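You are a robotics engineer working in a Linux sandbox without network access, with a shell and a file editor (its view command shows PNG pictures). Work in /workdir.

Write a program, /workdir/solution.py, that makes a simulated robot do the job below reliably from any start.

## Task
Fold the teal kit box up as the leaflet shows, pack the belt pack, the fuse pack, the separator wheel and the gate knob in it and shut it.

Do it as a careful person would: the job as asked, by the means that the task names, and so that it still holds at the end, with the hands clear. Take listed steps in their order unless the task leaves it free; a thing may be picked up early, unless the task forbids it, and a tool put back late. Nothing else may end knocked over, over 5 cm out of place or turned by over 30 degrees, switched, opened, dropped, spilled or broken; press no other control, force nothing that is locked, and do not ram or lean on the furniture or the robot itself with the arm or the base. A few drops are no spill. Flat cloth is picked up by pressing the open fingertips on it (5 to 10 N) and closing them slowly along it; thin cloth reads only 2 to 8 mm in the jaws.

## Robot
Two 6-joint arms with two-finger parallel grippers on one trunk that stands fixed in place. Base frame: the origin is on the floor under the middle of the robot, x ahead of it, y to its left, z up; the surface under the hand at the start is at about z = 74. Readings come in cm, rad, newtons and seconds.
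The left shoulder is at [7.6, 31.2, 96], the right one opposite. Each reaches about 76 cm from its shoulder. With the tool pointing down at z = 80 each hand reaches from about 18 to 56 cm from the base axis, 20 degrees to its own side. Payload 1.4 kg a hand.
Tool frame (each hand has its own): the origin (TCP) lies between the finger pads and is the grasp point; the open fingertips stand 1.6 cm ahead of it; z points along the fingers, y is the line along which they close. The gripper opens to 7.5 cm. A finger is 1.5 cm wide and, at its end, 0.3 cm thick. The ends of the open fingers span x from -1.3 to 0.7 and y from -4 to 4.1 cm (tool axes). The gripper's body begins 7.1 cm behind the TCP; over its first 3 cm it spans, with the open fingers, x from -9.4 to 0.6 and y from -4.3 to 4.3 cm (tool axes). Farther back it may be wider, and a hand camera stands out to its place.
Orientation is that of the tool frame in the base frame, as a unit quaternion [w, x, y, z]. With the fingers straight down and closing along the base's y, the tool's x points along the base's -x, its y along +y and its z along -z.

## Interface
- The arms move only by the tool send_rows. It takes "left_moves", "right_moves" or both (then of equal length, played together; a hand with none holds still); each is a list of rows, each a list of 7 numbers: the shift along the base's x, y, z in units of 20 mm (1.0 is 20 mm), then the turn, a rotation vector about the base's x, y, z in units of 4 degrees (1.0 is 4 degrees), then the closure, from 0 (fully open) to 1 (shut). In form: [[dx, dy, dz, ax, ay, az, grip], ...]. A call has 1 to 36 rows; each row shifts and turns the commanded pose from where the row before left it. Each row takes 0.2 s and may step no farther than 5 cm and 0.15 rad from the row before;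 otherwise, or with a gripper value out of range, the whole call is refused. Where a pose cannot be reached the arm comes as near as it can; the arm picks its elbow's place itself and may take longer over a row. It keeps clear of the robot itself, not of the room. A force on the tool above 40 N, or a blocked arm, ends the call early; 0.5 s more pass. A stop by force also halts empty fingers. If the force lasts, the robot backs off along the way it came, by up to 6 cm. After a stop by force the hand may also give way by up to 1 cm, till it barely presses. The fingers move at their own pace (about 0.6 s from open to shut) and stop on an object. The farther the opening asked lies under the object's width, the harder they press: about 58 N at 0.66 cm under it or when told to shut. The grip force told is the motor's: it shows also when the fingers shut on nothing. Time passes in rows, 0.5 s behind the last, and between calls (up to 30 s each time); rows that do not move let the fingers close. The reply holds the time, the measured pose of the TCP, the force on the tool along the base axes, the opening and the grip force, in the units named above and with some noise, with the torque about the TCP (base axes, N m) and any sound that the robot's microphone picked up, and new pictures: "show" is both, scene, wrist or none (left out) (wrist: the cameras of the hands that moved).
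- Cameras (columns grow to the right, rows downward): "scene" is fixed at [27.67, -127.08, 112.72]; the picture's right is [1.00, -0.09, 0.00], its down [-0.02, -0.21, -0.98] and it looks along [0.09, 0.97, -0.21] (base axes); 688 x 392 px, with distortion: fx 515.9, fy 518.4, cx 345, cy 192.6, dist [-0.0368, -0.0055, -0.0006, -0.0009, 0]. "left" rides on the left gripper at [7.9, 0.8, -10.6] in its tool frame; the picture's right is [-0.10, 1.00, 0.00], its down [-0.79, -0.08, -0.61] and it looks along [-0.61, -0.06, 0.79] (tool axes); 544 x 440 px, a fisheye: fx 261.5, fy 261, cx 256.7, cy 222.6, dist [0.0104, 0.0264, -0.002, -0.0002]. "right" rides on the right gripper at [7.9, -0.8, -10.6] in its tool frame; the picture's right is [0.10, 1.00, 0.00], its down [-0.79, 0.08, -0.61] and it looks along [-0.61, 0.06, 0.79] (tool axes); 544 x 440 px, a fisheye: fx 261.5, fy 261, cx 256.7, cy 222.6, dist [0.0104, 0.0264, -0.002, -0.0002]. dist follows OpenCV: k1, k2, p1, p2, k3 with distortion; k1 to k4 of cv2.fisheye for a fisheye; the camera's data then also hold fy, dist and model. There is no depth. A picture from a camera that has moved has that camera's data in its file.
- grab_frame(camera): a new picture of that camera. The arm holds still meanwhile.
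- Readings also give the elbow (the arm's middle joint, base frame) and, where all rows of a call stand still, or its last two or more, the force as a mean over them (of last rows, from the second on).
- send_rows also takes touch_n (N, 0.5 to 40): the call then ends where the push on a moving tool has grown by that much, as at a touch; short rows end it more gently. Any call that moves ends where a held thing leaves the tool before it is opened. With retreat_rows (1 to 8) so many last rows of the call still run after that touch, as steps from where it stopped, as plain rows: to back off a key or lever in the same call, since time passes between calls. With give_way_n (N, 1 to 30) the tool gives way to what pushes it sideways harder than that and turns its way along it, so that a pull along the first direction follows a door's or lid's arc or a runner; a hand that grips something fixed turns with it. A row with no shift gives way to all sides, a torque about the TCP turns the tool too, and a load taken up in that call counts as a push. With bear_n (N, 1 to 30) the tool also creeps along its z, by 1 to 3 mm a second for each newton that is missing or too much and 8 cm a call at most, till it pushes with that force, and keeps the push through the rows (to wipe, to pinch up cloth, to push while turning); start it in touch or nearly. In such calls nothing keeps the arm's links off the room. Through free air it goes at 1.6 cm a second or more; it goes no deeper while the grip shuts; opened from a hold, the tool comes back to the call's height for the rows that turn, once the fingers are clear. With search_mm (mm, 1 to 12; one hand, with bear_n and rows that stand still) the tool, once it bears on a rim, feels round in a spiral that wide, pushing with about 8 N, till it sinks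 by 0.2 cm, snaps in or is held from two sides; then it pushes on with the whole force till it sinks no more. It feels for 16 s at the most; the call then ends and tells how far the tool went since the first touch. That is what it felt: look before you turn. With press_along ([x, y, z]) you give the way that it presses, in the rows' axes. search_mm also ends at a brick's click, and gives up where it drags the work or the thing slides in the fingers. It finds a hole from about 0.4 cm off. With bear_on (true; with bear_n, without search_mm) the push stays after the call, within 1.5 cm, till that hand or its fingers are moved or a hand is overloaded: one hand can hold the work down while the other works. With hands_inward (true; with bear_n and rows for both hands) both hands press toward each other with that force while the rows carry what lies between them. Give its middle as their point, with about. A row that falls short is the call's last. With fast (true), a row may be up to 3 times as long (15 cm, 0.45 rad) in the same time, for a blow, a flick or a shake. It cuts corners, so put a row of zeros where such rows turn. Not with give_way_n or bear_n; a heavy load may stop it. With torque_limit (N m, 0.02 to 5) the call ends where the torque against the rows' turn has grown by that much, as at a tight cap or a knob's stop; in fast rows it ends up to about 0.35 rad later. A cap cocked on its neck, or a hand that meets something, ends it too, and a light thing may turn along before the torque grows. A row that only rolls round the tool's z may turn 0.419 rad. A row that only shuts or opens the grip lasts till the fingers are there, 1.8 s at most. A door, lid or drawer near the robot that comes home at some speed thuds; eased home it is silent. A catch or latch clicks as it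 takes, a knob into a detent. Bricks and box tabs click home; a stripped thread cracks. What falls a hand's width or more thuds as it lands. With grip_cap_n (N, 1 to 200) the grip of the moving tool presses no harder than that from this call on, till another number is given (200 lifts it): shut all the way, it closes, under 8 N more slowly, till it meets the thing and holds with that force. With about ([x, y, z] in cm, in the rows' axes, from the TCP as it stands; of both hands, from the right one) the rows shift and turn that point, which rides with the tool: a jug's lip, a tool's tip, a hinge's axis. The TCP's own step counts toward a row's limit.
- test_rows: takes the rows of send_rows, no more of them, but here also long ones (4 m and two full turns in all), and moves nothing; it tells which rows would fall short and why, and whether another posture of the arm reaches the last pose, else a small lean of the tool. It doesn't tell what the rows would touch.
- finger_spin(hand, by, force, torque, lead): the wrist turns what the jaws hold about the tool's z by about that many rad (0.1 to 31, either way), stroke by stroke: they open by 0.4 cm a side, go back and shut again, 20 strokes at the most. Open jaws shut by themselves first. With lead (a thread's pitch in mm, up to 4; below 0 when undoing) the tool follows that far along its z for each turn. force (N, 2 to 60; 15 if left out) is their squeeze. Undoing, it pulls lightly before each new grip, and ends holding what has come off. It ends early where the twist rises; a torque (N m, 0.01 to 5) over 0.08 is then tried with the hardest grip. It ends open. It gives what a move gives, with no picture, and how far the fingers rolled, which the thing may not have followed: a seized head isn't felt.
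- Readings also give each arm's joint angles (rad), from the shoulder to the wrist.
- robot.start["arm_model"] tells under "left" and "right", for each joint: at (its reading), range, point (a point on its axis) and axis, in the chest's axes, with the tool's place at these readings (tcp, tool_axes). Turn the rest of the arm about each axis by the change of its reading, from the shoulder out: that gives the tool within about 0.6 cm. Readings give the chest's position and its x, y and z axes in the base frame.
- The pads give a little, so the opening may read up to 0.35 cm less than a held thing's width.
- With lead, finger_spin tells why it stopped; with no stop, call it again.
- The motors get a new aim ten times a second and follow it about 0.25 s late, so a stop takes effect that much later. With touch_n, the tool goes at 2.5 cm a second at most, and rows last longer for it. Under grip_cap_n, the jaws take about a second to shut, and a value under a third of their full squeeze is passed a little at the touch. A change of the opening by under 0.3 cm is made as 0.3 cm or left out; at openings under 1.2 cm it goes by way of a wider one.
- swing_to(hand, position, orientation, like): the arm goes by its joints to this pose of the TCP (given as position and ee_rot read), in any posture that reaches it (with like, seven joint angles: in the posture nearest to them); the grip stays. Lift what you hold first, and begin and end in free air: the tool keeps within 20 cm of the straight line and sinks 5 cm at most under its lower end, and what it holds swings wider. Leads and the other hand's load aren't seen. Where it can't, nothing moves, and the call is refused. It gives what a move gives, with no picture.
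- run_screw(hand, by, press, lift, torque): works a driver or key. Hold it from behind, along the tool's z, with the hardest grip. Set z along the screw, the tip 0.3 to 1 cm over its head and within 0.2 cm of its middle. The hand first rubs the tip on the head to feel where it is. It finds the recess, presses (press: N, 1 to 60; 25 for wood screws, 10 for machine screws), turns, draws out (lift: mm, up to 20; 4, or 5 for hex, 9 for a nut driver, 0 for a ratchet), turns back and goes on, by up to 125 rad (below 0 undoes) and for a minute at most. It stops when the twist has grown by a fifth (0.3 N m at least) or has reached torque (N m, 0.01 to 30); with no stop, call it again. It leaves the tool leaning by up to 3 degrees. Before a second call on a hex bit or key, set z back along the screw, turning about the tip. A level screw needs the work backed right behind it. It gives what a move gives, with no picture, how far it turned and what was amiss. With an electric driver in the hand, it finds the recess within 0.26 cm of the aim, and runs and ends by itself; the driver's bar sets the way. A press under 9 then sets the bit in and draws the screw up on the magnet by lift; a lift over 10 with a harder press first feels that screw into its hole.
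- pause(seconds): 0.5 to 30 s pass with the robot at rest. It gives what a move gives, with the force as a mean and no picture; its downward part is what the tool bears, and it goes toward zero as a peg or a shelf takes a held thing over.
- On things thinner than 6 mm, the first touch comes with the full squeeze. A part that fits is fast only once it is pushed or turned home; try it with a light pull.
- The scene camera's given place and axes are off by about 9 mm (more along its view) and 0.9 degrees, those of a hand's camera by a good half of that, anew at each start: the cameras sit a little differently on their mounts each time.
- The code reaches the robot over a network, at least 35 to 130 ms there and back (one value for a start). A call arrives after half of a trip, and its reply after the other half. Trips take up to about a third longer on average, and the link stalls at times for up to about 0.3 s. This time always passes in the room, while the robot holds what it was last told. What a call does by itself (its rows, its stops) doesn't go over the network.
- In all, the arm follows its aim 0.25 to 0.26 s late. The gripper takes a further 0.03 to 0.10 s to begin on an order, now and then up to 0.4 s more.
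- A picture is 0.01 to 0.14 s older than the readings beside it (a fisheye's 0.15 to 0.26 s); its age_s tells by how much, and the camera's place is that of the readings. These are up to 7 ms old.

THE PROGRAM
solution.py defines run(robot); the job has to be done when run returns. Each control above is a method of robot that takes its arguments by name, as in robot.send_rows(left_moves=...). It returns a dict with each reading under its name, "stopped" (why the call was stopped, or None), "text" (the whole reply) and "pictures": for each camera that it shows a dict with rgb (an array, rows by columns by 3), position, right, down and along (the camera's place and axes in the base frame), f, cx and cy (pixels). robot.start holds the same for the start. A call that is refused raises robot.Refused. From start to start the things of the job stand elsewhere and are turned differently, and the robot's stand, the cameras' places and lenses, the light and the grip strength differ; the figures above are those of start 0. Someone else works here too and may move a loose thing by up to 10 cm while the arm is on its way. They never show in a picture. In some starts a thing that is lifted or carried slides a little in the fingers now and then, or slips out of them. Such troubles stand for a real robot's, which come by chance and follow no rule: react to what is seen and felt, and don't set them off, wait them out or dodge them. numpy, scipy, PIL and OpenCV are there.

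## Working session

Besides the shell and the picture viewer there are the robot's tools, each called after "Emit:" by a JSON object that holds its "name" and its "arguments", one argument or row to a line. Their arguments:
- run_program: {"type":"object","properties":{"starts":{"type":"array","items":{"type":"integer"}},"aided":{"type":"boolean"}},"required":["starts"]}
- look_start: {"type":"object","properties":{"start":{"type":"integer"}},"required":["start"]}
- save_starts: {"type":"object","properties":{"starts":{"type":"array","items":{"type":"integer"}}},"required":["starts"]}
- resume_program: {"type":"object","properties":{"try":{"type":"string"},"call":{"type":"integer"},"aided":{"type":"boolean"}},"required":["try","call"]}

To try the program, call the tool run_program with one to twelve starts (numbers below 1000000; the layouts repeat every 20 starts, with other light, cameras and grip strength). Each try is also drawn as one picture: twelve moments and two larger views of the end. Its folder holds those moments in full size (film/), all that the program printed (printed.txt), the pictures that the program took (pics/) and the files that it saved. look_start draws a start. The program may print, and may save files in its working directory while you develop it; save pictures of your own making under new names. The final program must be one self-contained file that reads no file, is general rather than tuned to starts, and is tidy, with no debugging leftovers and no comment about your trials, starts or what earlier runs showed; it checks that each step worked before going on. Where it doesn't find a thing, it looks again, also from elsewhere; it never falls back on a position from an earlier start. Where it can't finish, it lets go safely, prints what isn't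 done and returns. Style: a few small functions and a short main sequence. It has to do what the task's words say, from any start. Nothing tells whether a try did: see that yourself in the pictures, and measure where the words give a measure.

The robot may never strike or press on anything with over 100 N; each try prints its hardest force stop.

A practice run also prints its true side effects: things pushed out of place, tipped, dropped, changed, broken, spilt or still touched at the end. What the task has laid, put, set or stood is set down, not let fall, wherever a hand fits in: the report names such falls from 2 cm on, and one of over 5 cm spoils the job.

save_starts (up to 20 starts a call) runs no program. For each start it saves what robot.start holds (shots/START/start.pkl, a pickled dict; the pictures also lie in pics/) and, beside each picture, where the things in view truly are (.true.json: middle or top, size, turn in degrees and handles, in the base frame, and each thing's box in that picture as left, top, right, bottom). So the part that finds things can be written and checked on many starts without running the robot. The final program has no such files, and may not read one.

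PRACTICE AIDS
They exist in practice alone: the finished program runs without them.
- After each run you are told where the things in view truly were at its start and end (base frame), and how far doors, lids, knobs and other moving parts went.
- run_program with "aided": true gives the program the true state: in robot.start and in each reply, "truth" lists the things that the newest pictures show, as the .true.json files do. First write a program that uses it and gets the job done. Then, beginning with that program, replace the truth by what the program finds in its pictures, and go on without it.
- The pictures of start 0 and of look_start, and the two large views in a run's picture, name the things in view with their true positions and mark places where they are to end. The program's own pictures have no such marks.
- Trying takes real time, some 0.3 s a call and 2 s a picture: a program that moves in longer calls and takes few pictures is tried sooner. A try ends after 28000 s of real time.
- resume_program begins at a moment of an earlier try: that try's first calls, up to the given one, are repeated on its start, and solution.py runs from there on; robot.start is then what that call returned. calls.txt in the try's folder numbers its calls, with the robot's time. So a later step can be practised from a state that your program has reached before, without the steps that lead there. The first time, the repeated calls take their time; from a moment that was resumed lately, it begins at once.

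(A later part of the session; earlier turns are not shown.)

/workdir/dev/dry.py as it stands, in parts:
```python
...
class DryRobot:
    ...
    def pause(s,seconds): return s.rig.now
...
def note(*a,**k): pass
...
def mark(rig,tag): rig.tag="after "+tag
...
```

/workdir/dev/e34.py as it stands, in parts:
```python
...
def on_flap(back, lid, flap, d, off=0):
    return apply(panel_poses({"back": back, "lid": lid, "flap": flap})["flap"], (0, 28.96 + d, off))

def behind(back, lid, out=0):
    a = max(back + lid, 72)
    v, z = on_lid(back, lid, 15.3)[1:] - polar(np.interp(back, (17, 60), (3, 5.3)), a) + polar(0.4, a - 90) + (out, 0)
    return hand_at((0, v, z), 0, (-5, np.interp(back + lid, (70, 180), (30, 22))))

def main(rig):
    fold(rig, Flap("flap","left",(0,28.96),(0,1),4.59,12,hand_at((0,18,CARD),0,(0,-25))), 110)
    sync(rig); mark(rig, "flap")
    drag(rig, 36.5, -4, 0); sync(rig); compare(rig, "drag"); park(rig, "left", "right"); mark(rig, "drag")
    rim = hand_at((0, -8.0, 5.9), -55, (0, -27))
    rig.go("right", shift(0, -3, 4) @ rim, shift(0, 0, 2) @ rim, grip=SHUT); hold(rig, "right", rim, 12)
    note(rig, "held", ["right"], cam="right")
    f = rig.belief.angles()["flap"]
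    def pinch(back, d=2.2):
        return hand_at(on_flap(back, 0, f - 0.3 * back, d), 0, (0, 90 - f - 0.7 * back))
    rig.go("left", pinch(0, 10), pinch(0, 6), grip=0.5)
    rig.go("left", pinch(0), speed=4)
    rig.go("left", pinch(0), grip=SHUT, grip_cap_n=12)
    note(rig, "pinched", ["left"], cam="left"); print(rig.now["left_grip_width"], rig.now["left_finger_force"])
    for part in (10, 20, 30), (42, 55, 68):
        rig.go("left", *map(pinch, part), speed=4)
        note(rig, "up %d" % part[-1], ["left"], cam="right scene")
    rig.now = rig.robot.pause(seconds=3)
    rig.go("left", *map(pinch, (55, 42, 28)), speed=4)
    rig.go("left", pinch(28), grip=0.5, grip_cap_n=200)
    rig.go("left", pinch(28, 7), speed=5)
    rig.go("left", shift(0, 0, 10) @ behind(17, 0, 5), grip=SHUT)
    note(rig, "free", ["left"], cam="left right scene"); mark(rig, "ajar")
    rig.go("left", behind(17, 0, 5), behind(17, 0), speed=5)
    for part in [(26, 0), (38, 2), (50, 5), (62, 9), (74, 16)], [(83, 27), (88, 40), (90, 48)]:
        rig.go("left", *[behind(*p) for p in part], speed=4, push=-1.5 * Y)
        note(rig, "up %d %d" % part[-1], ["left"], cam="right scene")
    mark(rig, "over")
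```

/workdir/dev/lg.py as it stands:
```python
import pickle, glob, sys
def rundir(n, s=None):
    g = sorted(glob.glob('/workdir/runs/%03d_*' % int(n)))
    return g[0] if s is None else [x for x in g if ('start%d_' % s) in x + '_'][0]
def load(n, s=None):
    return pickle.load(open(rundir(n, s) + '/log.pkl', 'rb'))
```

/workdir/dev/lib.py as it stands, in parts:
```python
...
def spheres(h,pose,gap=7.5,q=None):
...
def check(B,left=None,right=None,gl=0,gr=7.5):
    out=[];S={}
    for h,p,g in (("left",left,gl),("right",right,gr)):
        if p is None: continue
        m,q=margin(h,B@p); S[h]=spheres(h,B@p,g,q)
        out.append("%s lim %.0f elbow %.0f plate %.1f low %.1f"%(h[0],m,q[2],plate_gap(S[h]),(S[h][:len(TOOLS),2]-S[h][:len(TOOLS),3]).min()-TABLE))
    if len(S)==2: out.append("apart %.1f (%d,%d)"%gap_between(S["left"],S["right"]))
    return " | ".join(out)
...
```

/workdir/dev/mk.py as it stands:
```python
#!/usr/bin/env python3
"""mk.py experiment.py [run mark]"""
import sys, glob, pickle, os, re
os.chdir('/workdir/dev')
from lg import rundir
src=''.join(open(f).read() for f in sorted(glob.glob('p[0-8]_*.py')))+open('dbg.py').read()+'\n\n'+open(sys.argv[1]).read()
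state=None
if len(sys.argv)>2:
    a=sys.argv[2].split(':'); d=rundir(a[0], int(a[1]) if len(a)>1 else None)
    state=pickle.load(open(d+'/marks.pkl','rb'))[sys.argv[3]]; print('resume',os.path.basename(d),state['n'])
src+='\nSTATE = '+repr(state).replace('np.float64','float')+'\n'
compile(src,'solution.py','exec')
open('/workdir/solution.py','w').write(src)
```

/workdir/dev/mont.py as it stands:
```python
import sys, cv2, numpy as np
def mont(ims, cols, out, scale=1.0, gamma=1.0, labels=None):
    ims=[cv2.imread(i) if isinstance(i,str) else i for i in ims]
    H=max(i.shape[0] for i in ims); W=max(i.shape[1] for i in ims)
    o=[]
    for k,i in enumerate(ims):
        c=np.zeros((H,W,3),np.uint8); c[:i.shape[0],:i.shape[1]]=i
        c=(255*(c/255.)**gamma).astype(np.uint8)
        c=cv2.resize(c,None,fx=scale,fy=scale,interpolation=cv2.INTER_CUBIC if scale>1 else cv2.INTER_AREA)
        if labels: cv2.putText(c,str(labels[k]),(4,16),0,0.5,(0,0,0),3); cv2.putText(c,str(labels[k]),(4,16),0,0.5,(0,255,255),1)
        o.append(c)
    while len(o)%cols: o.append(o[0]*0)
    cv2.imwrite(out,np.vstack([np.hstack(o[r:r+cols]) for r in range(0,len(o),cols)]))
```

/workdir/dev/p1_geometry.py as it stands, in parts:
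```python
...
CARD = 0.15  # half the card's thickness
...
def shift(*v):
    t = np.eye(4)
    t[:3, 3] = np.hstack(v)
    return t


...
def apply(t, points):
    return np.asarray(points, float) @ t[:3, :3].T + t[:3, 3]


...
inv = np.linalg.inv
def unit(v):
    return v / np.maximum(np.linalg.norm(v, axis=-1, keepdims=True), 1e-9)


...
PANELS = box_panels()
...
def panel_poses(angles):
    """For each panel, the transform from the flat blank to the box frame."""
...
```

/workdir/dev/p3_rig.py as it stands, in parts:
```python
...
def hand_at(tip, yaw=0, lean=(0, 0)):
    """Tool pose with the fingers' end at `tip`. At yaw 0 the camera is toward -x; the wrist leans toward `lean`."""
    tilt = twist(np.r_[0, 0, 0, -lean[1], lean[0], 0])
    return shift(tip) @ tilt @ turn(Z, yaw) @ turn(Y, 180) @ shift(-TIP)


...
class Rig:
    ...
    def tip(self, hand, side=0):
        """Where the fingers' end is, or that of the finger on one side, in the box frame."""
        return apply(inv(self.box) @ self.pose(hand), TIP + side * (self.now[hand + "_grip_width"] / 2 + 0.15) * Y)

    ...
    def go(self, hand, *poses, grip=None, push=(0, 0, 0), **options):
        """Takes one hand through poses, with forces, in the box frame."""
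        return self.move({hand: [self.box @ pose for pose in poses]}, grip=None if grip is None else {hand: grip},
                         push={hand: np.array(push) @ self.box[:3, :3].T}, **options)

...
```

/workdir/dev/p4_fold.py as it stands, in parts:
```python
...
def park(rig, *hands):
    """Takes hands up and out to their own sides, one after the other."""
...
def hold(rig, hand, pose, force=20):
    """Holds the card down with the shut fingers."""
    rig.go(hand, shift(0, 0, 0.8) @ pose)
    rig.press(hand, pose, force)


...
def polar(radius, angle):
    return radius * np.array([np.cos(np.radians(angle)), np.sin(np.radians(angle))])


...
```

```bash
cd /workdir/dev; cat > /tmp/t.py <<'E'
import sys; sys.path.insert(0,'/workdir/dev')
from lib import *
exec(open('e34.py').read())
B=shift(36.5,-4,74.15)
def lidgap(S,b,l,f=60):
    best=99
    P=panel_poses({"back":b,"lid":l,"flap":f,"near wing":100,"far wing":100})
    for name in "lid","flap","near wing","far wing":
        p=apply(inv(B@P[name]),S[:,:3]); c=np.array(PANELS[name][3]); n=unit((np.roll(c,-1,0)-c)[:,::-1]*[1,-1])
        out=np.maximum((p[:,:2]@n.T-(c*n).sum(1)).max(1),0)
        best=min(best,(np.hypot(out,p[:,2])-S[:,3]-CARD).min())
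    return best
for yaw,lean in (-55,-27),(-45,-33),(-30,-35),(-20,-40):
    rim=hand_at((0,-8.0,5.9),yaw,(0,lean)); S=spheres("right",B@rim,0)
    print(yaw,lean,check(B,None,rim),[round(lidgap(S,90,l),1) for l in (20,30,40,45,50,55,60,65)])
for k in .5,.6,.7:
  for back in 50,58,66:
    p=hand_at(on_flap(back, 0, 60 - (1-k) * back, 2.2), 0, (0, 30 - k * back)); print(k,back,check(B,p,None))
E
python3 /tmp/t.py
```

```text
-55 -27 r lim 51 elbow 118 plate 14.2 low 9.6 [np.float64(3.4), np.float64(1.1), np.float64(1.1), np.float64(2.1), np.float64(2.4), np.float64(1.2), np.float64(0.3), np.float64(-0.1)]
-45 -33 r lim 55 elbow 118 plate 13.0 low 8.6 [np.float64(5.7), np.float64(3.2), np.float64(2.1), np.float64(2.4), np.float64(2.9), np.float64(1.8), np.float64(0.7), np.float64(0.0)]
-30 -35 r lim 54 elbow 116 plate 11.4 low 8.9 [np.float64(7.1), np.float64(4.9), np.float64(3.2), np.float64(3.0), np.float64(2.8), np.float64(1.9), np.float64(0.8), np.float64(0.0)]
-20 -40 r lim 48 elbow 115 plate 10.4 low 8.6 [np.float64(9.3), np.float64(7.1), np.float64(4.8), np.float64(3.8), np.float64(3.2), np.float64(2.4), np.float64(1.2), np.float64(0.2)]
0.5 50 l lim 20 elbow 89 plate 19.3 low 26.5
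0.5 58 l lim 13 elbow 81 plate 20.8 low 28.4
0.5 66 l lim 6 elbow 71 plate 21.4 low 29.7
0.6 50 l lim 17 elbow 86 plate 19.3 low 26.8
0.6 58 l lim 10 elbow 77 plate 20.7 low 28.2
0.6 66 l lim 1 elbow 65 plate 21.4 low 29.2
0.7 50 l lim 15 elbow 84 plate 19.3 low 26.5
0.7 58 l lim 6 elbow 73 plate 20.6 low 27.7
0.7 66 l lim -3 elbow 58 plate 21.4 low 28.5
```

```bash
cd /workdir/dev; python3 - <<'E'
s=open('e34.py').read()
s=s.replace("-55, (0, -27))","-35, (0, -35))").replace("f - 0.3 * back","f - 0.45 * back").replace("0.7 * back","0.55 * back").replace("(42, 55, 68)","(43, 56)").replace("(55, 42, 28)","(42, 28)")
s=s.replace("def main(rig):",'''def tuck(rig):
    def finger(v, z, lean=-28):
        return hand_at((0, v, z), 0, (0, lean))
    rig.go("right", shift(0, -3, 1.5) @ inv(rig.box) @ rig.goal["right"], finger(-13, 9), speed=6)
    rig.go("left", behind(90, 55), behind(90, 64), speed=3, push=-1 * Z)
    note(rig, "down", ["left"], cam="right left")
    p = on_flap(90, 62, 62, 2.8, -0.3)[1:]
    rig.go("right", finger(-13, 13.5), finger(*p + polar(2, 124)), speed=6)
    rig.go("right", finger(*p), speed=2)
    note(rig, "touch", ["right"], cam="right left")
    corner = hand_at((0, 8.3, 5.75), -90, (0, 30))
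    rig.go("left", shift(0, 2, 2.5) @ behind(90, 64), shift(0, 2, 6) @ corner, shift(0, 0.5, 1.5) @ corner, speed=6)
    note(rig, "left off", ["right"], cam="right left")
    hold(rig, "left", corner, 12)
    note(rig, "corner", cam="right left"); mark(rig, "corner")
    rig.go("right", finger(-7.2, 10.3), finger(-6.7, 9), push=[1.5 * Y, 3.5 * Y], speed=2)
    note(rig, "in", cam="right left scene")
    rig.go("right", finger(-6.8, 7.5), finger(-7.0, 6.1), push=3.5 * Y - Z, speed=2)
    note(rig, "tucked", cam="right left scene"); mark(rig, "tucked")
    rig.go("right", finger(-8.5, 6.6), finger(-9, 11), speed=3)
    note(rig, "let go", cam="right left")
    rig.go("right", finger(-5, 11, -20), finger(-5, 8, -20), speed=4)
    rig.go("right", finger(-5.3, 5.7, -20), push=-4 * Z, speed=2)
    note(rig, "pressed", cam="right left")
    rig.go("right", finger(-5.3, 11, -20), speed=3)
    note(rig, "free r", cam="right left")
    rig.go("left", shift(0, 2, 4) @ corner, speed=3)
    note(rig, "free", cam="right left scene")
    park(rig, "left", "right")
    rig.now = rig.robot.pause(seconds=20)
    note(rig, "later", cam="right left"); mark(rig, "shut")

def main(rig):''')+"    tuck(rig)\n"
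open('e34.py','w').write(s)
E
./dry.py e34.py 45 near | grep -v " off "| grep -v " | "; ./mk.py e34.py 45 near
```

```text
   drag [36.5 -4.  -0. ]
after drag main:49>hold:593 rows 1 {'card': (0.7, 0, 'right', 'front')}
after drag main:56 rows 1 {'card': (-0.3, 0, 'left', 'flap')}
0.0 0.1
calls 60
resume 045_start7 409
```

Emit:
{"name": "resume_program", "arguments": {
  "try": "045_start7",
  "call": 409,
  "aided": true
}}

```text
start 7: the program ran to its end; ended at 1007 s after 116 calls; force stops 0; side effects: none; picture: runs/048_start7/film.png
truly, at the start (base frame, cm): teal kit box middle [33.8, -2.8, 74.1], turned 13.0 degrees; belt pack middle [61.7, 39.8, 74.9], turned -46.0 degrees; teal kit box inside top [33.7, -2.6, 74.3], turned 13.0 degrees; fuse pack middle [41.7, 32.3, 74.8], turned -117.0 degrees; separator wheel middle [29.7, -37.4, 74.9], turned 55.0 degrees; gate knob middle [45.6, -39.8, 75.0], turned 88.0 degrees; teal kit box back wall middle [31.3, 7.9, 74.1], turned to -0.0 degrees (shut 90.0, open 0.0); teal kit box lid middle [29.0, 18.0, 74.1], turned to 0.0 degrees (shut 90.0, open 0.0); teal kit box front wall middle [36.2, -13.4, 74.1], turned to -0.0 degrees (shut 90.0, open 0.0); teal kit box wall top middle [36.9, -16.4, 74.1], turned to -0.0 degrees (shut 90.0, open 0.0); teal kit box left front ear middle [24.1, -16.0, 74.1], turned to -0.0 degrees (shut 90.0, open 0.0); teal kit box right lid wing middle [39.9, 20.9, 74.1], turned to 0.0 degrees (shut 90.0, open 0.0); teal kit box inner wall middle [37.6, -19.4, 74.1], turned to -0.0 degrees (shut 90.0, open 0.0); teal kit box right back ear middle [43.4, 10.5, 74.1], turned to 0.0 degrees (shut 90.0, open 0.0); teal kit box left lid wing middle [17.9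, 15.8, 74.1], turned to 0.0 degrees (shut 90.0, open 0.0); teal kit box left side middle [21.7, -5.6, 74.1], turned to 0.0 degrees (shut 90.0, open 0.0)
truly, at the end (base frame, cm): teal kit box middle [37.2, -5.5, 74.1], turned 2.0 degrees; belt pack middle [61.7, 39.8, 74.9], turned -46.0 degrees; fuse pack middle [41.7, 32.3, 74.8], turned -117.0 degrees; separator wheel middle [29.7, -37.4, 74.9], turned 55.0 degrees; gate knob middle [45.6, -39.8, 75.0], turned 88.0 degrees; teal kit box wall top middle [37.5, -13.3, 79.7], turned to 89.2 degrees (shut 90.0, open 0.0); teal kit box front wall middle [37.5, -13.6, 76.9], turned to 89.5 degrees (shut 90.0, open 0.0); teal kit box lid middle [36.7, 6.4, 86.0], turned to 40.3 degrees (shut 90.0, open 0.0); teal kit box left lid wing middle [27.8, 4.0, 86.3], turned to 95.7 degrees (shut 90.0, open 0.0); teal kit box left side middle [27.5, -5.8, 76.9], turned to 89.2 degrees (shut 90.0, open 0.0); teal kit box back wall middle [36.8, 4.5, 76.2], turned to 48.8 degrees (shut 90.0, open 0.0); teal kit box lid flap middle [36.8, 4.4, 94.5], turned to 68.2 degrees (shut 90.0, open 0.0); teal kit box left back ear middle [30.1, 2.2, 76.9], turned to 88.0 degrees (shut 90.0, open 0.0); teal kit box right side middle [46.9, -5.1, 76.9], turned to 89.2 degrees (shut 90.0, open 0.0); teal kit box right back ear middle [43.6, 2.7, 76.9], turned to 88.8 degrees (shut 90.0, open 0.0)
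truly, parts that move: teal kit box back wall turns from 90 (shut) to 0 (open) degrees: -0 at the start, -0.1 to 90.5 on the way, 48.8 at the end; teal kit box lid turns from 90 (shut) to 0 (open) degrees: 0 at the start, -0.8 to 75.7 on the way, 40.3 at the end; teal kit box front wall turns from 90 (shut) to 0 (open) degrees: -0 at the start, -0 to 90.5 on the way, 89.5 at the end; teal kit box wall top turns from 90 (shut) to 0 (open) degrees: -0 at the start, -0 to 89.6 on the way, 89.2 at the end; teal kit box left front ear turns from 90 (shut) to 0 (open) degrees: -0 at the start, -0 to 90.7 on the way, 89.6 at the end; teal kit box right lid wing turns from 90 (shut) to 0 (open) degrees: 0 at the start, 0 to 102.7 on the way, 102.5 at the end; teal kit box inner wall turns from 90 (shut) to 0 (open) degrees: -0 at the start, -0 to 90 on the way, 90 at the end; teal kit box right back ear turns from 90 (shut) to 0 (open) degrees: 0 at the start, 0 to 90 on the way, 88.8 at the end
awi=102 in=90 fabaea=90 newi=96 nesi=89 fl=77 fafrea=90 fasi=89 nebaea=90 ([37.0, -6.0, 74.1], 2.0, 0)
496 corner     l [-2.2 11.9  3.4] off [-2.2  3.6 -2.2] tilt [9. 5.] F [1. 1. 2.] r [-0.1 -7.6 11.6] off [-0.1  0.3  0.2] tilt [ 0. -0.] F [-1. -2.  2.] | ba=90 li=59 fr=90 ri=89 nefrea=90 fawi=102 in=90 fabaea=90 newi=96 nesi=89 fl=77 fafrea=90 fasi=89 nebaea=90 ([37.0, -5.9, 74.1], 2.0, 0)
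MARK corner 498
499 in         l [-2.2 12.   3.4] off [-2.2  3.7 -2.2] tilt [9. 5.] F [-1.  0.  2.] r [ 0.  -5.7  9.6] off [0.  1.  0.6] tilt [ 2. -0.] F [ 0. -1.  2.] | ba=89 li=66 fr=90 ri=89 nefrea=90 fawi=102 in=90 fabaea=90 newi=96 nesi=89 fl=78 fafrea=90 fasi=89 nebaea=90 ([37.0, -3.4, 74.1], 2.0, 0)
503 tucked     l [-2.2 12.   3.3] off [-2.2  3.7 -2.2] tilt [9. 5.] F [-0. -0.  2.] r [ 0.1 -5.9  6.8] off [0.1 1.1 0.7] tilt [ 2. -0.] F [-1. -0.  3.] | ba=89 li=76 fr=90 ri=89 nefrea=90 fawi=102 in=90 fabaea=90 newi=96 nesi=89 fl=79 fafrea=90 fasi=89 nebaea=90 ([37.0, -3.1, 74.1], 2.0, 0)
MARK tucked 506
507 let go     l [-2.3 12.3  3.3] off [-2.3  4.  -2.3] tilt [10.  5.] F [-1.  1.  4.] r [ 0.  -8.4 10.9] off [ 0.   0.6 -0.1] tilt [ 1. -0.] F [ 1.  1. -2.] | ba=87 li=43 fr=90 ri=89 nefrea=90 fawi=102 in=90 fabaea=89 newi=96 nesi=89 fl=68 fafrea=90 fasi=89 nebaea=89 ([37.0, -3.0, 74.1], 2.0, 0)
511 pressed    l [-2.3 12.3  3.3] off [-2.3  4.  -2.3] tilt [10.  5.] F [-1.  1.  3.] r [ 0.  -5.3  5.7] off [0. 0. 0.] tilt [-1. -1.] F [-3. -1.  6.] | ba=86 li=43 fr=90 ri=89 nefrea=90 fawi=102 in=90 fabaea=89 newi=96 nesi=89 fl=68 fafrea=90 fasi=89 nebaea=89 ([37.0, -3.1, 74.1], 2.0, 0)
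514 free r     l [-2.3 12.3  3.3] off [-2.3  4.  -2.3] tilt [10.  5.] F [0. 0. 1.] r [ 0.2 -5.2 10.8] off [ 0.2  0.1 -0.2] tilt [-0. -1.] F [-0. -0. -2.] | ba=76 li=47 fr=90 ri=89 nefrea=90 fawi=102 in=90 fabaea=89 newi=96 nesi=89 fl=68 fafrea=90 fasi=89 nebaea=89 ([37.0, -4.1, 74.1], 2.0, 0)
517 free       l [ 0.  10.3  9.5] off [ 0.   0.  -0.2] tilt [0. 1.] F [-0. -1. -3.] r [ 0.  -5.2 10.9] off [ 0.   0.1 -0.1] tilt [-0. -1.] F [-1.  1. -2.] | ba=61 li=47 fr=90 ri=89 nefrea=90 fawi=102 in=90 fabaea=89 newi=96 nesi=89 fl=68 fafrea=90 fasi=89 nebaea=88 ([37.2, -5.5, 74.1], 2.0, 0)
523 later      l [-3.  31.3  9.7] off [-0.1 -0.3 -0.2] tilt [-1.  0.] F [ 1.  0. -0.] r [ -4.8 -20.    9.9] off [-0.2  0.4  0. ] tilt [1. 1.] F [ 2.  1. -0.] | ba=49 li=40 fr=90 ri=89 nefrea=90 fawi=102 in=90 fabaea=89 newi=96 nesi=89 fl=68 fafrea=90 fasi=89 nebaea=88 ([37.2, -5.5, 74.1], 2.0, 0)
MARK shut 525
```

```bash
cd /workdir/dev; sed -E 's/(fr|ri|nefrea|in|fabaea|nesi|fafrea|fasi|nebaea)=(88|89|90|91|87) //g' ../runs/048_start7/printed.txt | cut -c1-260 | head -32; cat > film.py <<'E'
from lib import *
import sys
# film.py run first last [cams]
n,a,b=map(int,sys.argv[1:4]); cams=sys.argv[4].split(',') if len(sys.argv)>4 else ['left','right','scene']
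L=load(n, int(os.environ['S']) if 'S' in os.environ else None)
d=rundir(n, int(os.environ['S']) if 'S' in os.environ else None)
M=pickle.load(open(d+'/marks.pkl','rb'))
n0=int(os.environ.get('N0',0))
ims=[];lab=[]
for i,(nm,k,r) in enumerate(L):
    for c,p in r.get('pictures',{}).items():
        if i==0 or not a<=i+n0<=b or c not in cams: continue
        im=p['rgb'][...,::-1]
        if c=='scene': im=cv2.resize(im[120:330,230:490],None,fx=2.09,fy=2.09,interpolation=cv2.INTER_CUBIC)
        ims.append(im); lab.append(f"{i+n0} {c}")
k=len(ims); cols=3 if k<=6 else 4
mont(ims[:12],cols,'/tmp/a.png',1.0 if k<=6 else 0.75,0.8,lab); print(lab)
E
N0=409 python3 film.py 48 486 502
```

```text
414 held       r [-0.4 17.8 -0.1] off [-0.4 -0.2 -0.1] tilt [-1.  0.] F [ 0. -1. 19.]
417 down       l [-0.2 34.9 -0.4] off [-0.2  0.1 -0.1] tilt [ 0. -0.] F [-3. -0. 12.]
418 edge       l [-0.1 33.3  0.2] off [-0.1 -0.2 -0.4] tilt [-1. -1.] F [ 3.  9. -3.]
419 lifted     l [-0.1 31.7  3.2] off [-0.1 -0.  -0.2] tilt [-1. -1.] F [-0. 11.  3.] | fawi=103 newi=96 fl=47 ([40.3, -10.4, 74.2], 2.0, 0)
425 over       l [-0.3 27.6  2.6] off [-0.3 -0.2  0.1] tilt [-0.  0.] F [-1.  4.  2.] | fawi=103 newi=96 fl=114 ([40.3, -10.4, 74.2], 2.0, 0)
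427 bent       l [-0.3 27.5  2.6] off [-0.3 -0.2  0.1] tilt [-1.  0.] F [-1.  3.  1.] | fawi=103 newi=96 fl=115 ([40.3, -10.4, 74.2], 2.0, 0)
430 flap       t 857 box [41.03 -9.79  0.74] true ([40.3, -10.4, 74.2], 2.0, 0) | fr 90/90~1 ri 90/90~1 in 90/90~1 fl 68/75~1 nesi 89/90~0 newi 96/96~1 nefrea 90/90~1 nebaea 87/87~1 fasi 89/90~1 fawi 103/105~1 fafrea 90/90~1 fabaea 89/89~1
MARK flap 435
   drag [38.21 -5.63 -0.03]
   drag [36.87 -3.93  0.06]
448 drag       t 881 box [37.91 -5.45  1.86] true ([36.7, -5.4, 74.1], 3.0, 0) | fr 90/89~1 ri 90/89~1 in 90/90~1 ba -0/-2~1 fl 67/67~1 nesi 89/91~0 newi 96/96~1 nefrea 90/90~1 nebaea 87/87~1 fasi 89/91~0 fawi 103/103~1 fafrea 90/90~1 fabaea 89/89~1
MARK drag 450
454 held       r [-0.1 -8.   5.6] off [-0.1  0.  -0.1] tilt [-1. -0.] F [ 3. -3. 13.] | fawi=103 newi=96 fl=67 ([36.7, -5.4, 74.1], 3.0, 0)
458 pinched    l [-0.1 30.2  2. ] off [-0.1  0.3 -0. ] tilt [ 1. -0.] F [-2.  2.  2.] | fawi=103 newi=96 fl=68 ([36.8, -5.5, 74.1], 3.0, 0)
0.26 13.8
460 up 30      l [ 0.1 26.7 12.3] off [ 0.1  0.3 -0.3] tilt [ 0. -1.] F [-0.  2. -2.] | li=13 fawi=103 newi=96 fl=53 ([36.8, -5.4, 74.3], 2.0, 1)
463 up 56      l [ 0.  19.7 19.5] off [0.  0.2 0.1] tilt [-0. -1.] F [-3.  4. -2.] | li=13 fawi=103 newi=96 fl=39 ([36.8, -5.4, 74.3], 2.0, 1)
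470 free       l [-0.4 32.6 13.1] off [-0.4  0.1  0. ] tilt [1. 2.] F [-1.  0.  2.] | li=-1 fawi=103 newi=96 fl=59 ([36.7, -5.3, 74.1], 3.0, 0)
MARK ajar 473
475 up 74 16   l [-0.1  9.7 15.6] off [-0.1 -0.4  0.3] tilt [-2. -1.] F [-4.  4.  0.] | li=13 fawi=103 newi=96 fl=67 ([36.9, -5.6, 74.1], 2.0, 0)
478 up 90 48   l [-0.3  0.8 12.7] off [-0.3 -0.2  0.2] tilt [-2.  0.] F [-4.  6.  1.] | ba=90 li=44 fawi=102 newi=96 fl=67 ([36.9, -5.6, 74.1], 2.0, 0)
MARK over 480
482 down       l [-0.3 -0.6 10.4] off [-0.3  0.1  0.2] tilt [-1.  0.] F [-3.  4.  2.] | ba=90 li=57 fawi=102 newi=96 fl=67 ([37.0, -6.1, 74.1], 2.0, 0)
486 touch      r [-0.2 -7.6 11.6] off [-0.2  0.2  0.3] tilt [ 0. -0.] F [-0. -2.  4.] | ba=90 li=58 fawi=102 newi=96 fl=77 ([37.0, -6.0, 74.1], 2.0, 0)
489 left off   r [-0.1 -7.6 11.6] off [-0.1  0.3  0.2] tilt [ 0. -0.] F [-1. -1.  2.] | ba=90 li=59 fawi=102 newi=96 fl=77 ([37.0, -6.0, 74.1], 2.0, 0)
496 corner     l [-2.2 11.9  3.4] off [-2.2  3.6 -2.2] tilt [9. 5.] F [1. 1. 2.] r [-0.1 -7.6 11.6] off [-0.1  0.3  0.2] tilt [ 0. -0.] F [-1. -2.  2.] | ba=90 li=59 fawi=102 newi=96 fl=77 ([37.0, -5.9, 74.1], 2.0, 0)
MARK corner 498
499 in         l [-2.2 12.   3.4] off [-2.2  3.7 -2.2] tilt [9. 5.] F [-1.  0.  2.] r [ 0.  -5.7  9.6] off [0.  1.  0.6] tilt [ 2. -0.] F [ 0. -1.  2.] | ba=89 li=66 fawi=102 newi=96 fl=78 ([37.0, -3.4, 74.1], 2.0, 0)
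503 tucked     l [-2.2 12.   3.3] off [-2.2  3.7 -2.2] tilt [9. 5.] F [-0. -0.  2.] r [ 0.1 -5.9  6.8] off [0.1 1.1 0.7] tilt [ 2. -0.] F [-1. -0.  3.] | ba=89 li=76 fawi=102 newi=96 fl=79 ([37.0, -3.1, 74.1], 2.0, 0)
MARK tucked 506
507 let go     l [-2.3 12.3  3.3] off [-2.3  4.  -2.3] tilt [10.  5.] F [-1.  1.  4.] r [ 0.  -8.4 10.9] off [ 0.   0.6 -0.1] tilt [ 1. -0.] F [ 1.  1. -2.] | ba=87 li=43 fawi=102 newi=96 fl=68 ([37.0, -3.0, 74.1], 2.0, 0)
511 pressed    l [-2.3 12.3  3.3] off [-2.3  4.  -2.3] tilt [10.  5.] F [-1.  1.  3.] r [ 0.  -5.3  5.7] off [0. 0. 0.] tilt [-1. -1.] F [-3. -1.  6.] | ba=86 li=43 fawi=102 newi=96 fl=68 ([37.0, -3.1, 74.1], 2.0, 0)
['487 right', '488 left', '490 right', '491 left', '497 right', '498 left', '500 right', '501 left', '502 scene']
```

View /tmp/a.png

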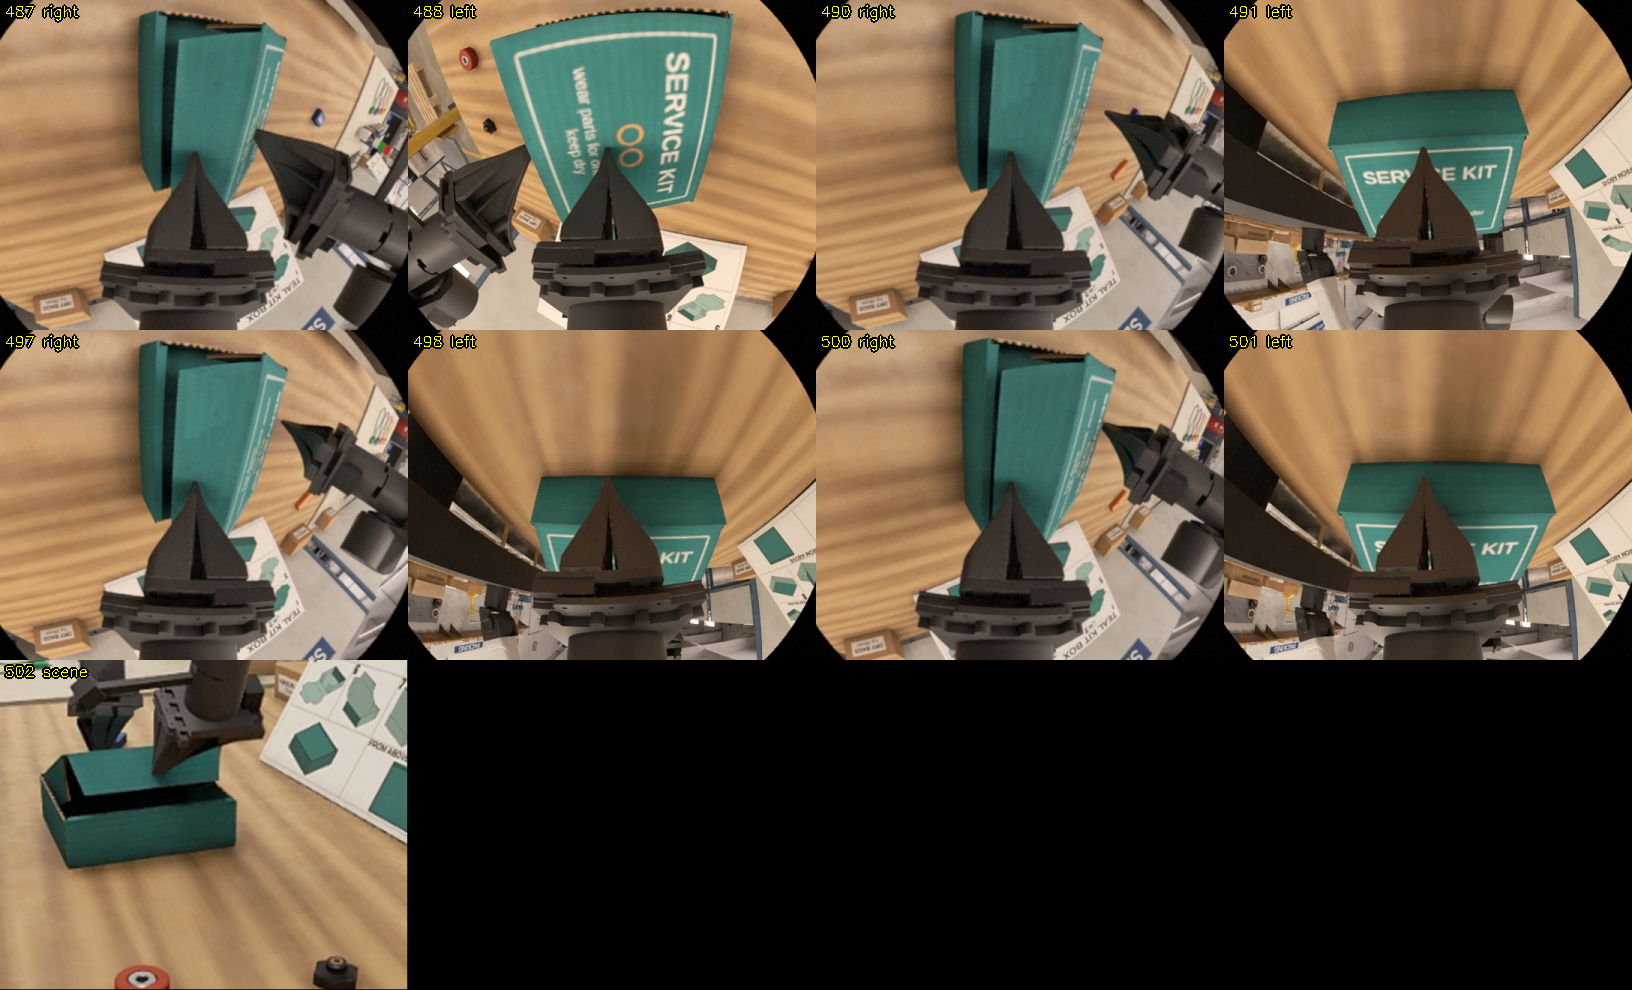

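```bash
cd /workdir/dev; python3 - <<'E'
s=open('e34.py').read()
s=s[:s.index("def main(rig):")]
a=s.index("    corner = hand_at"); b=s.index('    rig.go("right", finger(-8.5, 6.6)')
s=s[:a]+'''    corner = hand_at((0, 9.8, -CARD), 0, (0, 8))
    rig.go("left", shift(0, 2, 2.5) @ behind(90, 64), shift(0, 2, 10) @ corner, shift(0, 0.7, 2) @ corner, speed=6)
    note(rig, "left off", ["right"], cam="right left")
    hold(rig, "left", corner, 12)
    note(rig, "corner", cam="right left"); mark(rig, "corner")
    back = rig.tip("left")[1] - 9.5
    for v, z, f in (-7.2, 10.3, 1.5), (-6.9, 9.4, 2.5), (-6.7, 9, 3.5):
        rig.go("right", finger(v + back, z), push=f * Y, speed=2)
        note(rig, "in", cam="right left scene")
    rig.go("right", finger(-6.8 + back, 7.5), finger(-7.0 + back, 6.1), push=3.5 * Y - Z, speed=2)
    note(rig, "tucked", cam="right left scene"); mark(rig, "tucked")
'''+s[b:]
s=s.replace("shift(0, 2, 4) @ corner","shift(0, 0, 0.5) @ corner, shift(0, 3, 2) @ corner")
s+="def main(rig):\n    tuck(rig)\n"
open('e35.py','w').write(s)
E
./dry.py e35.py 48 over | grep -v " off "| grep -v " | "; ./mk.py e35.py 48 over
cat > pr.sh <<'E'
#!/bin/bash
sed -E 's/(fr|ri|nefrea|in|fabaea|nesi|fafrea|fasi|nebaea)=(88|89|90|91|87) //g' $(ls -d /workdir/runs/$(printf %03d $1)_*${2:+start$2})/printed.txt | cut -c1-260
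E
chmod +x pr.sh
```

```text
calls 19
resume 048_start7 480
```

Emit:
{"name": "resume_program", "arguments": {
  "try": "048_start7",
  "call": 480,
  "aided": true
}}

```text
start 7: the program ran to its end; ended at 1006 s after 51 calls; force stops 0; side effects: none; picture: runs/049_start7/film.png
truly, at the start (base frame, cm): teal kit box middle [33.8, -2.8, 74.1], turned 13.0 degrees; belt pack middle [61.7, 39.8, 74.9], turned -46.0 degrees; teal kit box inside top [33.7, -2.6, 74.3], turned 13.0 degrees; fuse pack middle [41.7, 32.3, 74.8], turned -117.0 degrees; separator wheel middle [29.7, -37.4, 74.9], turned 55.0 degrees; gate knob middle [45.6, -39.8, 75.0], turned 88.0 degrees; teal kit box back wall middle [31.3, 7.9, 74.1], turned to -0.0 degrees (shut 90.0, open 0.0); teal kit box lid middle [29.0, 18.0, 74.1], turned to 0.0 degrees (shut 90.0, open 0.0); teal kit box front wall middle [36.2, -13.4, 74.1], turned to -0.0 degrees (shut 90.0, open 0.0); teal kit box wall top middle [36.9, -16.4, 74.1], turned to -0.0 degrees (shut 90.0, open 0.0); teal kit box left front ear middle [24.1, -16.0, 74.1], turned to -0.0 degrees (shut 90.0, open 0.0); teal kit box right lid wing middle [39.9, 20.9, 74.1], turned to 0.0 degrees (shut 90.0, open 0.0); teal kit box inner wall middle [37.6, -19.4, 74.1], turned to -0.0 degrees (shut 90.0, open 0.0); teal kit box right back ear middle [43.4, 10.5, 74.1], turned to 0.0 degrees (shut 90.0, open 0.0); teal kit box left lid wing middle [17.9, 15.8, 74.1], turned to 0.0 degrees (shut 90.0, open 0.0); teal kit box left side middle [21.7, -5.6, 74.1], turned to 0.0 degrees (shut 90.0, open 0.0)
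truly, at the end (base frame, cm): teal kit box middle [36.0, -9.6, 74.1], turned -4.0 degrees; belt pack middle [61.7, 39.8, 74.9], turned -46.0 degrees; fuse pack middle [41.7, 32.3, 74.8], turned -117.0 degrees; separator wheel middle [29.7, -37.4, 74.9], turned 55.0 degrees; gate knob middle [45.6, -39.8, 75.0], turned 88.0 degrees; teal kit box wall top middle [35.4, -17.4, 79.7], turned to 89.2 degrees (shut 90.0, open 0.0); teal kit box front wall middle [35.3, -17.8, 76.9], turned to 89.5 degrees (shut 90.0, open 0.0); teal kit box inner wall middle [35.4, -17.0, 77.0], turned to 90.1 degrees (shut 90.0, open 0.0); teal kit box left side middle [26.3, -8.8, 76.9], turned to 89.2 degrees (shut 90.0, open 0.0); teal kit box right side middle [45.6, -10.4, 76.9], turned to 89.2 degrees (shut 90.0, open 0.0); teal kit box lid middle [37.0, 3.4, 85.8], turned to 33.4 degrees (shut 90.0, open 0.0); teal kit box left lid wing middle [27.9, 2.0, 86.5], turned to 95.7 degrees (shut 90.0, open 0.0); teal kit box lid flap middle [36.9, 2.5, 94.5], turned to 68.3 degrees (shut 90.0, open 0.0); teal kit box left back ear middle [29.8, -1.2, 76.9], turned to 88.0 degrees (shut 90.0, open 0.0); teal kit box right back ear middle [43.3, -2.3, 76.9], turned to 89.0 degrees (shut 90.0, open 0.0); teal kit box back wall middle [36.7, 0.4, 76.2], turned to 47.9 degrees (shut 90.0, open 0.0)
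truly, parts that move: teal kit box back wall turns from 90 (shut) to 0 (open) degrees: -0 at the start, -0.1 to 90.5 on the way, 47.9 at the end; teal kit box lid turns from 90 (shut) to 0 (open) degrees: 0 at the start, -0.8 to 60.7 on the way, 33.4 at the end; teal kit box front wall turns from 90 (shut) to 0 (open) degrees: -0 at the start, -0 to 90.5 on the way, 89.5 at the end; teal kit box wall top turns from 90 (shut) to 0 (open) degrees: -0 at the start, -0 to 89.6 on the way, 89.2 at the end; teal kit box left front ear turns from 90 (shut) to 0 (open) degrees: -0 at the start, -0 to 89.6 on the way, 89.6 at the end; teal kit box right lid wing turns from 90 (shut) to 0 (open) degrees: 0 at the start, 0 to 102.7 on the way, 102.5 at the end; teal kit box inner wall turns from 90 (shut) to 0 (open) degrees: -0 at the start, -0 to 90.1 on the way, 90.1 at the end; teal kit box right back ear turns from 90 (shut) to 0 (open) degrees: 0 at the start, 0 to 90 on the way, 89 at the end
2 in=90 fabaea=90 newi=96 nesi=89 fl=86 fafrea=90 fasi=89 nebaea=90 ([37.0, -4.7, 74.1], 2.0, 0)
501 in         l [-0.1 10.2 -0.6] off [-0.1  0.4 -0.2] tilt [ 0. -1.] F [ 2.  0. 13.] r [ 0.1 -5.5  9.8] off [0.1 0.7 0.4] tilt [ 1. -0.] F [ 0. -1.  2.] | ba=55 li=35 fr=90 ri=89 nefrea=90 fawi=102 in=90 fabaea=89 newi=96 nesi=89 fl=86 fafrea=90 fasi=89 nebaea=88 ([36.0, -9.5, 74.1], -4.0, 0)
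505 in         l [-0.1 10.2 -0.6] off [-0.1  0.4 -0.2] tilt [ 0. -1.] F [ 2.  0. 12.] r [ 0.2 -5.   9.6] off [0.2 1.  0.6] tilt [ 2. -1.] F [-1. -0.  2.] | ba=55 li=35 fr=90 ri=89 nefrea=90 fawi=102 in=90 fabaea=89 newi=96 nesi=89 fl=86 fafrea=90 fasi=89 nebaea=88 ([36.0, -9.5, 74.1], -4.0, 0)
509 tucked     l [-0.1 10.2 -0.6] off [-0.1  0.4 -0.2] tilt [ 0. -1.] F [ 1. -1. 12.] r [ 0.1 -5.3  6.7] off [0.1 1.  0.6] tilt [ 3. -0.] F [2. 0. 2.] | ba=55 li=35 fr=90 ri=89 nefrea=90 fawi=102 in=90 fabaea=89 newi=96 nesi=89 fl=86 fafrea=90 fasi=89 nebaea=88 ([36.0, -9.5, 74.1], -4.0, 0)
MARK tucked 512
513 let go     l [-0.1 10.2 -0.6] off [-0.1  0.4 -0.2] tilt [ 0. -1.] F [ 1. -0. 12.] r [ 0.1 -8.5 10.9] off [ 0.1  0.5 -0.1] tilt [ 1. -0.] F [-0.  1. -3.] | ba=55 li=35 fr=90 ri=89 nefrea=90 fawi=102 in=90 fabaea=89 newi=96 nesi=89 fl=86 fafrea=90 fasi=89 nebaea=88 ([36.0, -9.5, 74.1], -4.0, 0)
517 pressed    l [-0.1 10.2 -0.6] off [-0.1  0.4 -0.2] tilt [ 0. -1.] F [-1. -1. 13.] r [ 0.1 -5.3  5.7] off [ 0.1 -0.  -0. ] tilt [-1. -1.] F [-1. -1.  2.] | ba=55 li=35 fr=90 ri=89 nefrea=90 fawi=102 in=90 fabaea=89 newi=96 nesi=89 fl=86 fafrea=90 fasi=89 nebaea=88 ([36.0, -9.5, 74.1], -4.0, 0)
520 free r     l [-0.1 10.2 -0.6] off [-0.1  0.4 -0.2] tilt [ 0. -1.] F [ 2. -0. 12.] r [ 0.1 -5.2 10.7] off [ 0.1  0.1 -0.3] tilt [-0. -1.] F [-0.  1. -2.] | ba=55 li=35 fr=90 ri=89 nefrea=90 fawi=102 in=90 fabaea=89 newi=96 nesi=89 fl=68 fafrea=90 fasi=89 nebaea=88 ([36.0, -9.5, 74.1], -4.0, 0)
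523 free       l [-0.  12.8  1.5] off [-0.   0.  -0.4] tilt [-0. -0.] F [ 4. -2. -2.] r [ 0.  -5.2 10.7] off [ 0.   0.1 -0.3] tilt [-1. -1.] F [-1. -0. -1.] | ba=48 li=33 fr=90 ri=89 nefrea=90 fawi=102 in=90 fabaea=89 newi=96 nesi=89 fl=68 fafrea=90 fasi=89 nebaea=88 ([36.0, -9.6, 74.1], -4.0, 0)
529 later      l [-3.1 31.6  9.7] off [-0.3  0.1 -0.2] tilt [-0.  0.] F [ 1. -1. -1.] r [ -4.7 -20.    9.9] off [-0.2  0.4  0. ] tilt [1. 0.] F [ 1.  1. -0.] | ba=48 li=33 fr=90 ri=89 nefrea=90 fawi=102 in=90 fabaea=89 newi=96 nesi=89 fl=68 fafrea=90 fasi=89 nebaea=88 ([36.0, -9.6, 74.1], -4.0, 0)
MARK shut 531
```

```bash
cd /workdir/dev; ./pr.sh 49 | head -8;  N0=480 python3 film.py 49 491 504
```

```text
482 down       l [-0.3 -0.6 10.4] off [-0.3  0.   0.2] tilt [-1.  0.] F [-3.  3.  1.] | ba=90 li=58 fawi=102 newi=96 fl=67 ([37.0, -6.1, 74.1], 2.0, 0)
486 touch      r [-0.1 -7.6 11.7] off [-0.1  0.3  0.3] tilt [ 0. -0.] F [-0. -1.  2.] | ba=90 li=58 fawi=102 newi=96 fl=77 ([37.0, -6.0, 74.1], 2.0, 0)
489 left off   r [-0.1 -7.6 11.6] off [-0.1  0.2  0.2] tilt [ 0. -0.] F [-1. -2.  2.] | ba=90 li=59 fawi=102 newi=96 fl=76 ([37.0, -6.0, 74.1], 2.0, 0)
494 corner     l [-0.1 10.2 -0.6] off [-0.1  0.4 -0.2] tilt [ 0. -1.] F [ 3. -1. 13.] r [-0.1 -7.6 11.6] off [-0.1  0.3  0.2] tilt [ 0. -0.] F [-0. -1.  3.] | ba=90 li=59 fawi=102 newi=96 fl=76 ([37.0, -6.0, 74.1], 2.0, 0)
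MARK corner 496
497 in         l [-0.1 10.2 -0.6] off [-0.1  0.4 -0.2] tilt [ 0. -1.] F [ 2. -1. 13.] r [-0.1 -6.2 10.7] off [-0.1  0.4  0.4] tilt [ 1. -0.] F [-0. -2.  2.] | ba=90 li=61 fawi=102 newi=96 fl=86 ([37.0, -4.7, 74.1], 2.0, 0)
501 in         l [-0.1 10.2 -0.6] off [-0.1  0.4 -0.2] tilt [ 0. -1.] F [ 2.  0. 13.] r [ 0.1 -5.5  9.8] off [0.1 0.7 0.4] tilt [ 1. -0.] F [ 0. -1.  2.] | ba=55 li=35 fawi=102 newi=96 fl=86 ([36.0, -9.5, 74.1], -4.0, 0)
505 in         l [-0.1 10.2 -0.6] off [-0.1  0.4 -0.2] tilt [ 0. -1.] F [ 2.  0. 12.] r [ 0.2 -5.   9.6] off [0.2 1.  0.6] tilt [ 2. -1.] F [-1. -0.  2.] | ba=55 li=35 fawi=102 newi=96 fl=86 ([36.0, -9.5, 74.1], -4.0, 0)
['491 left', '495 right', '496 left', '498 right', '499 left', '500 scene', '502 right', '503 left', '504 scene']
```

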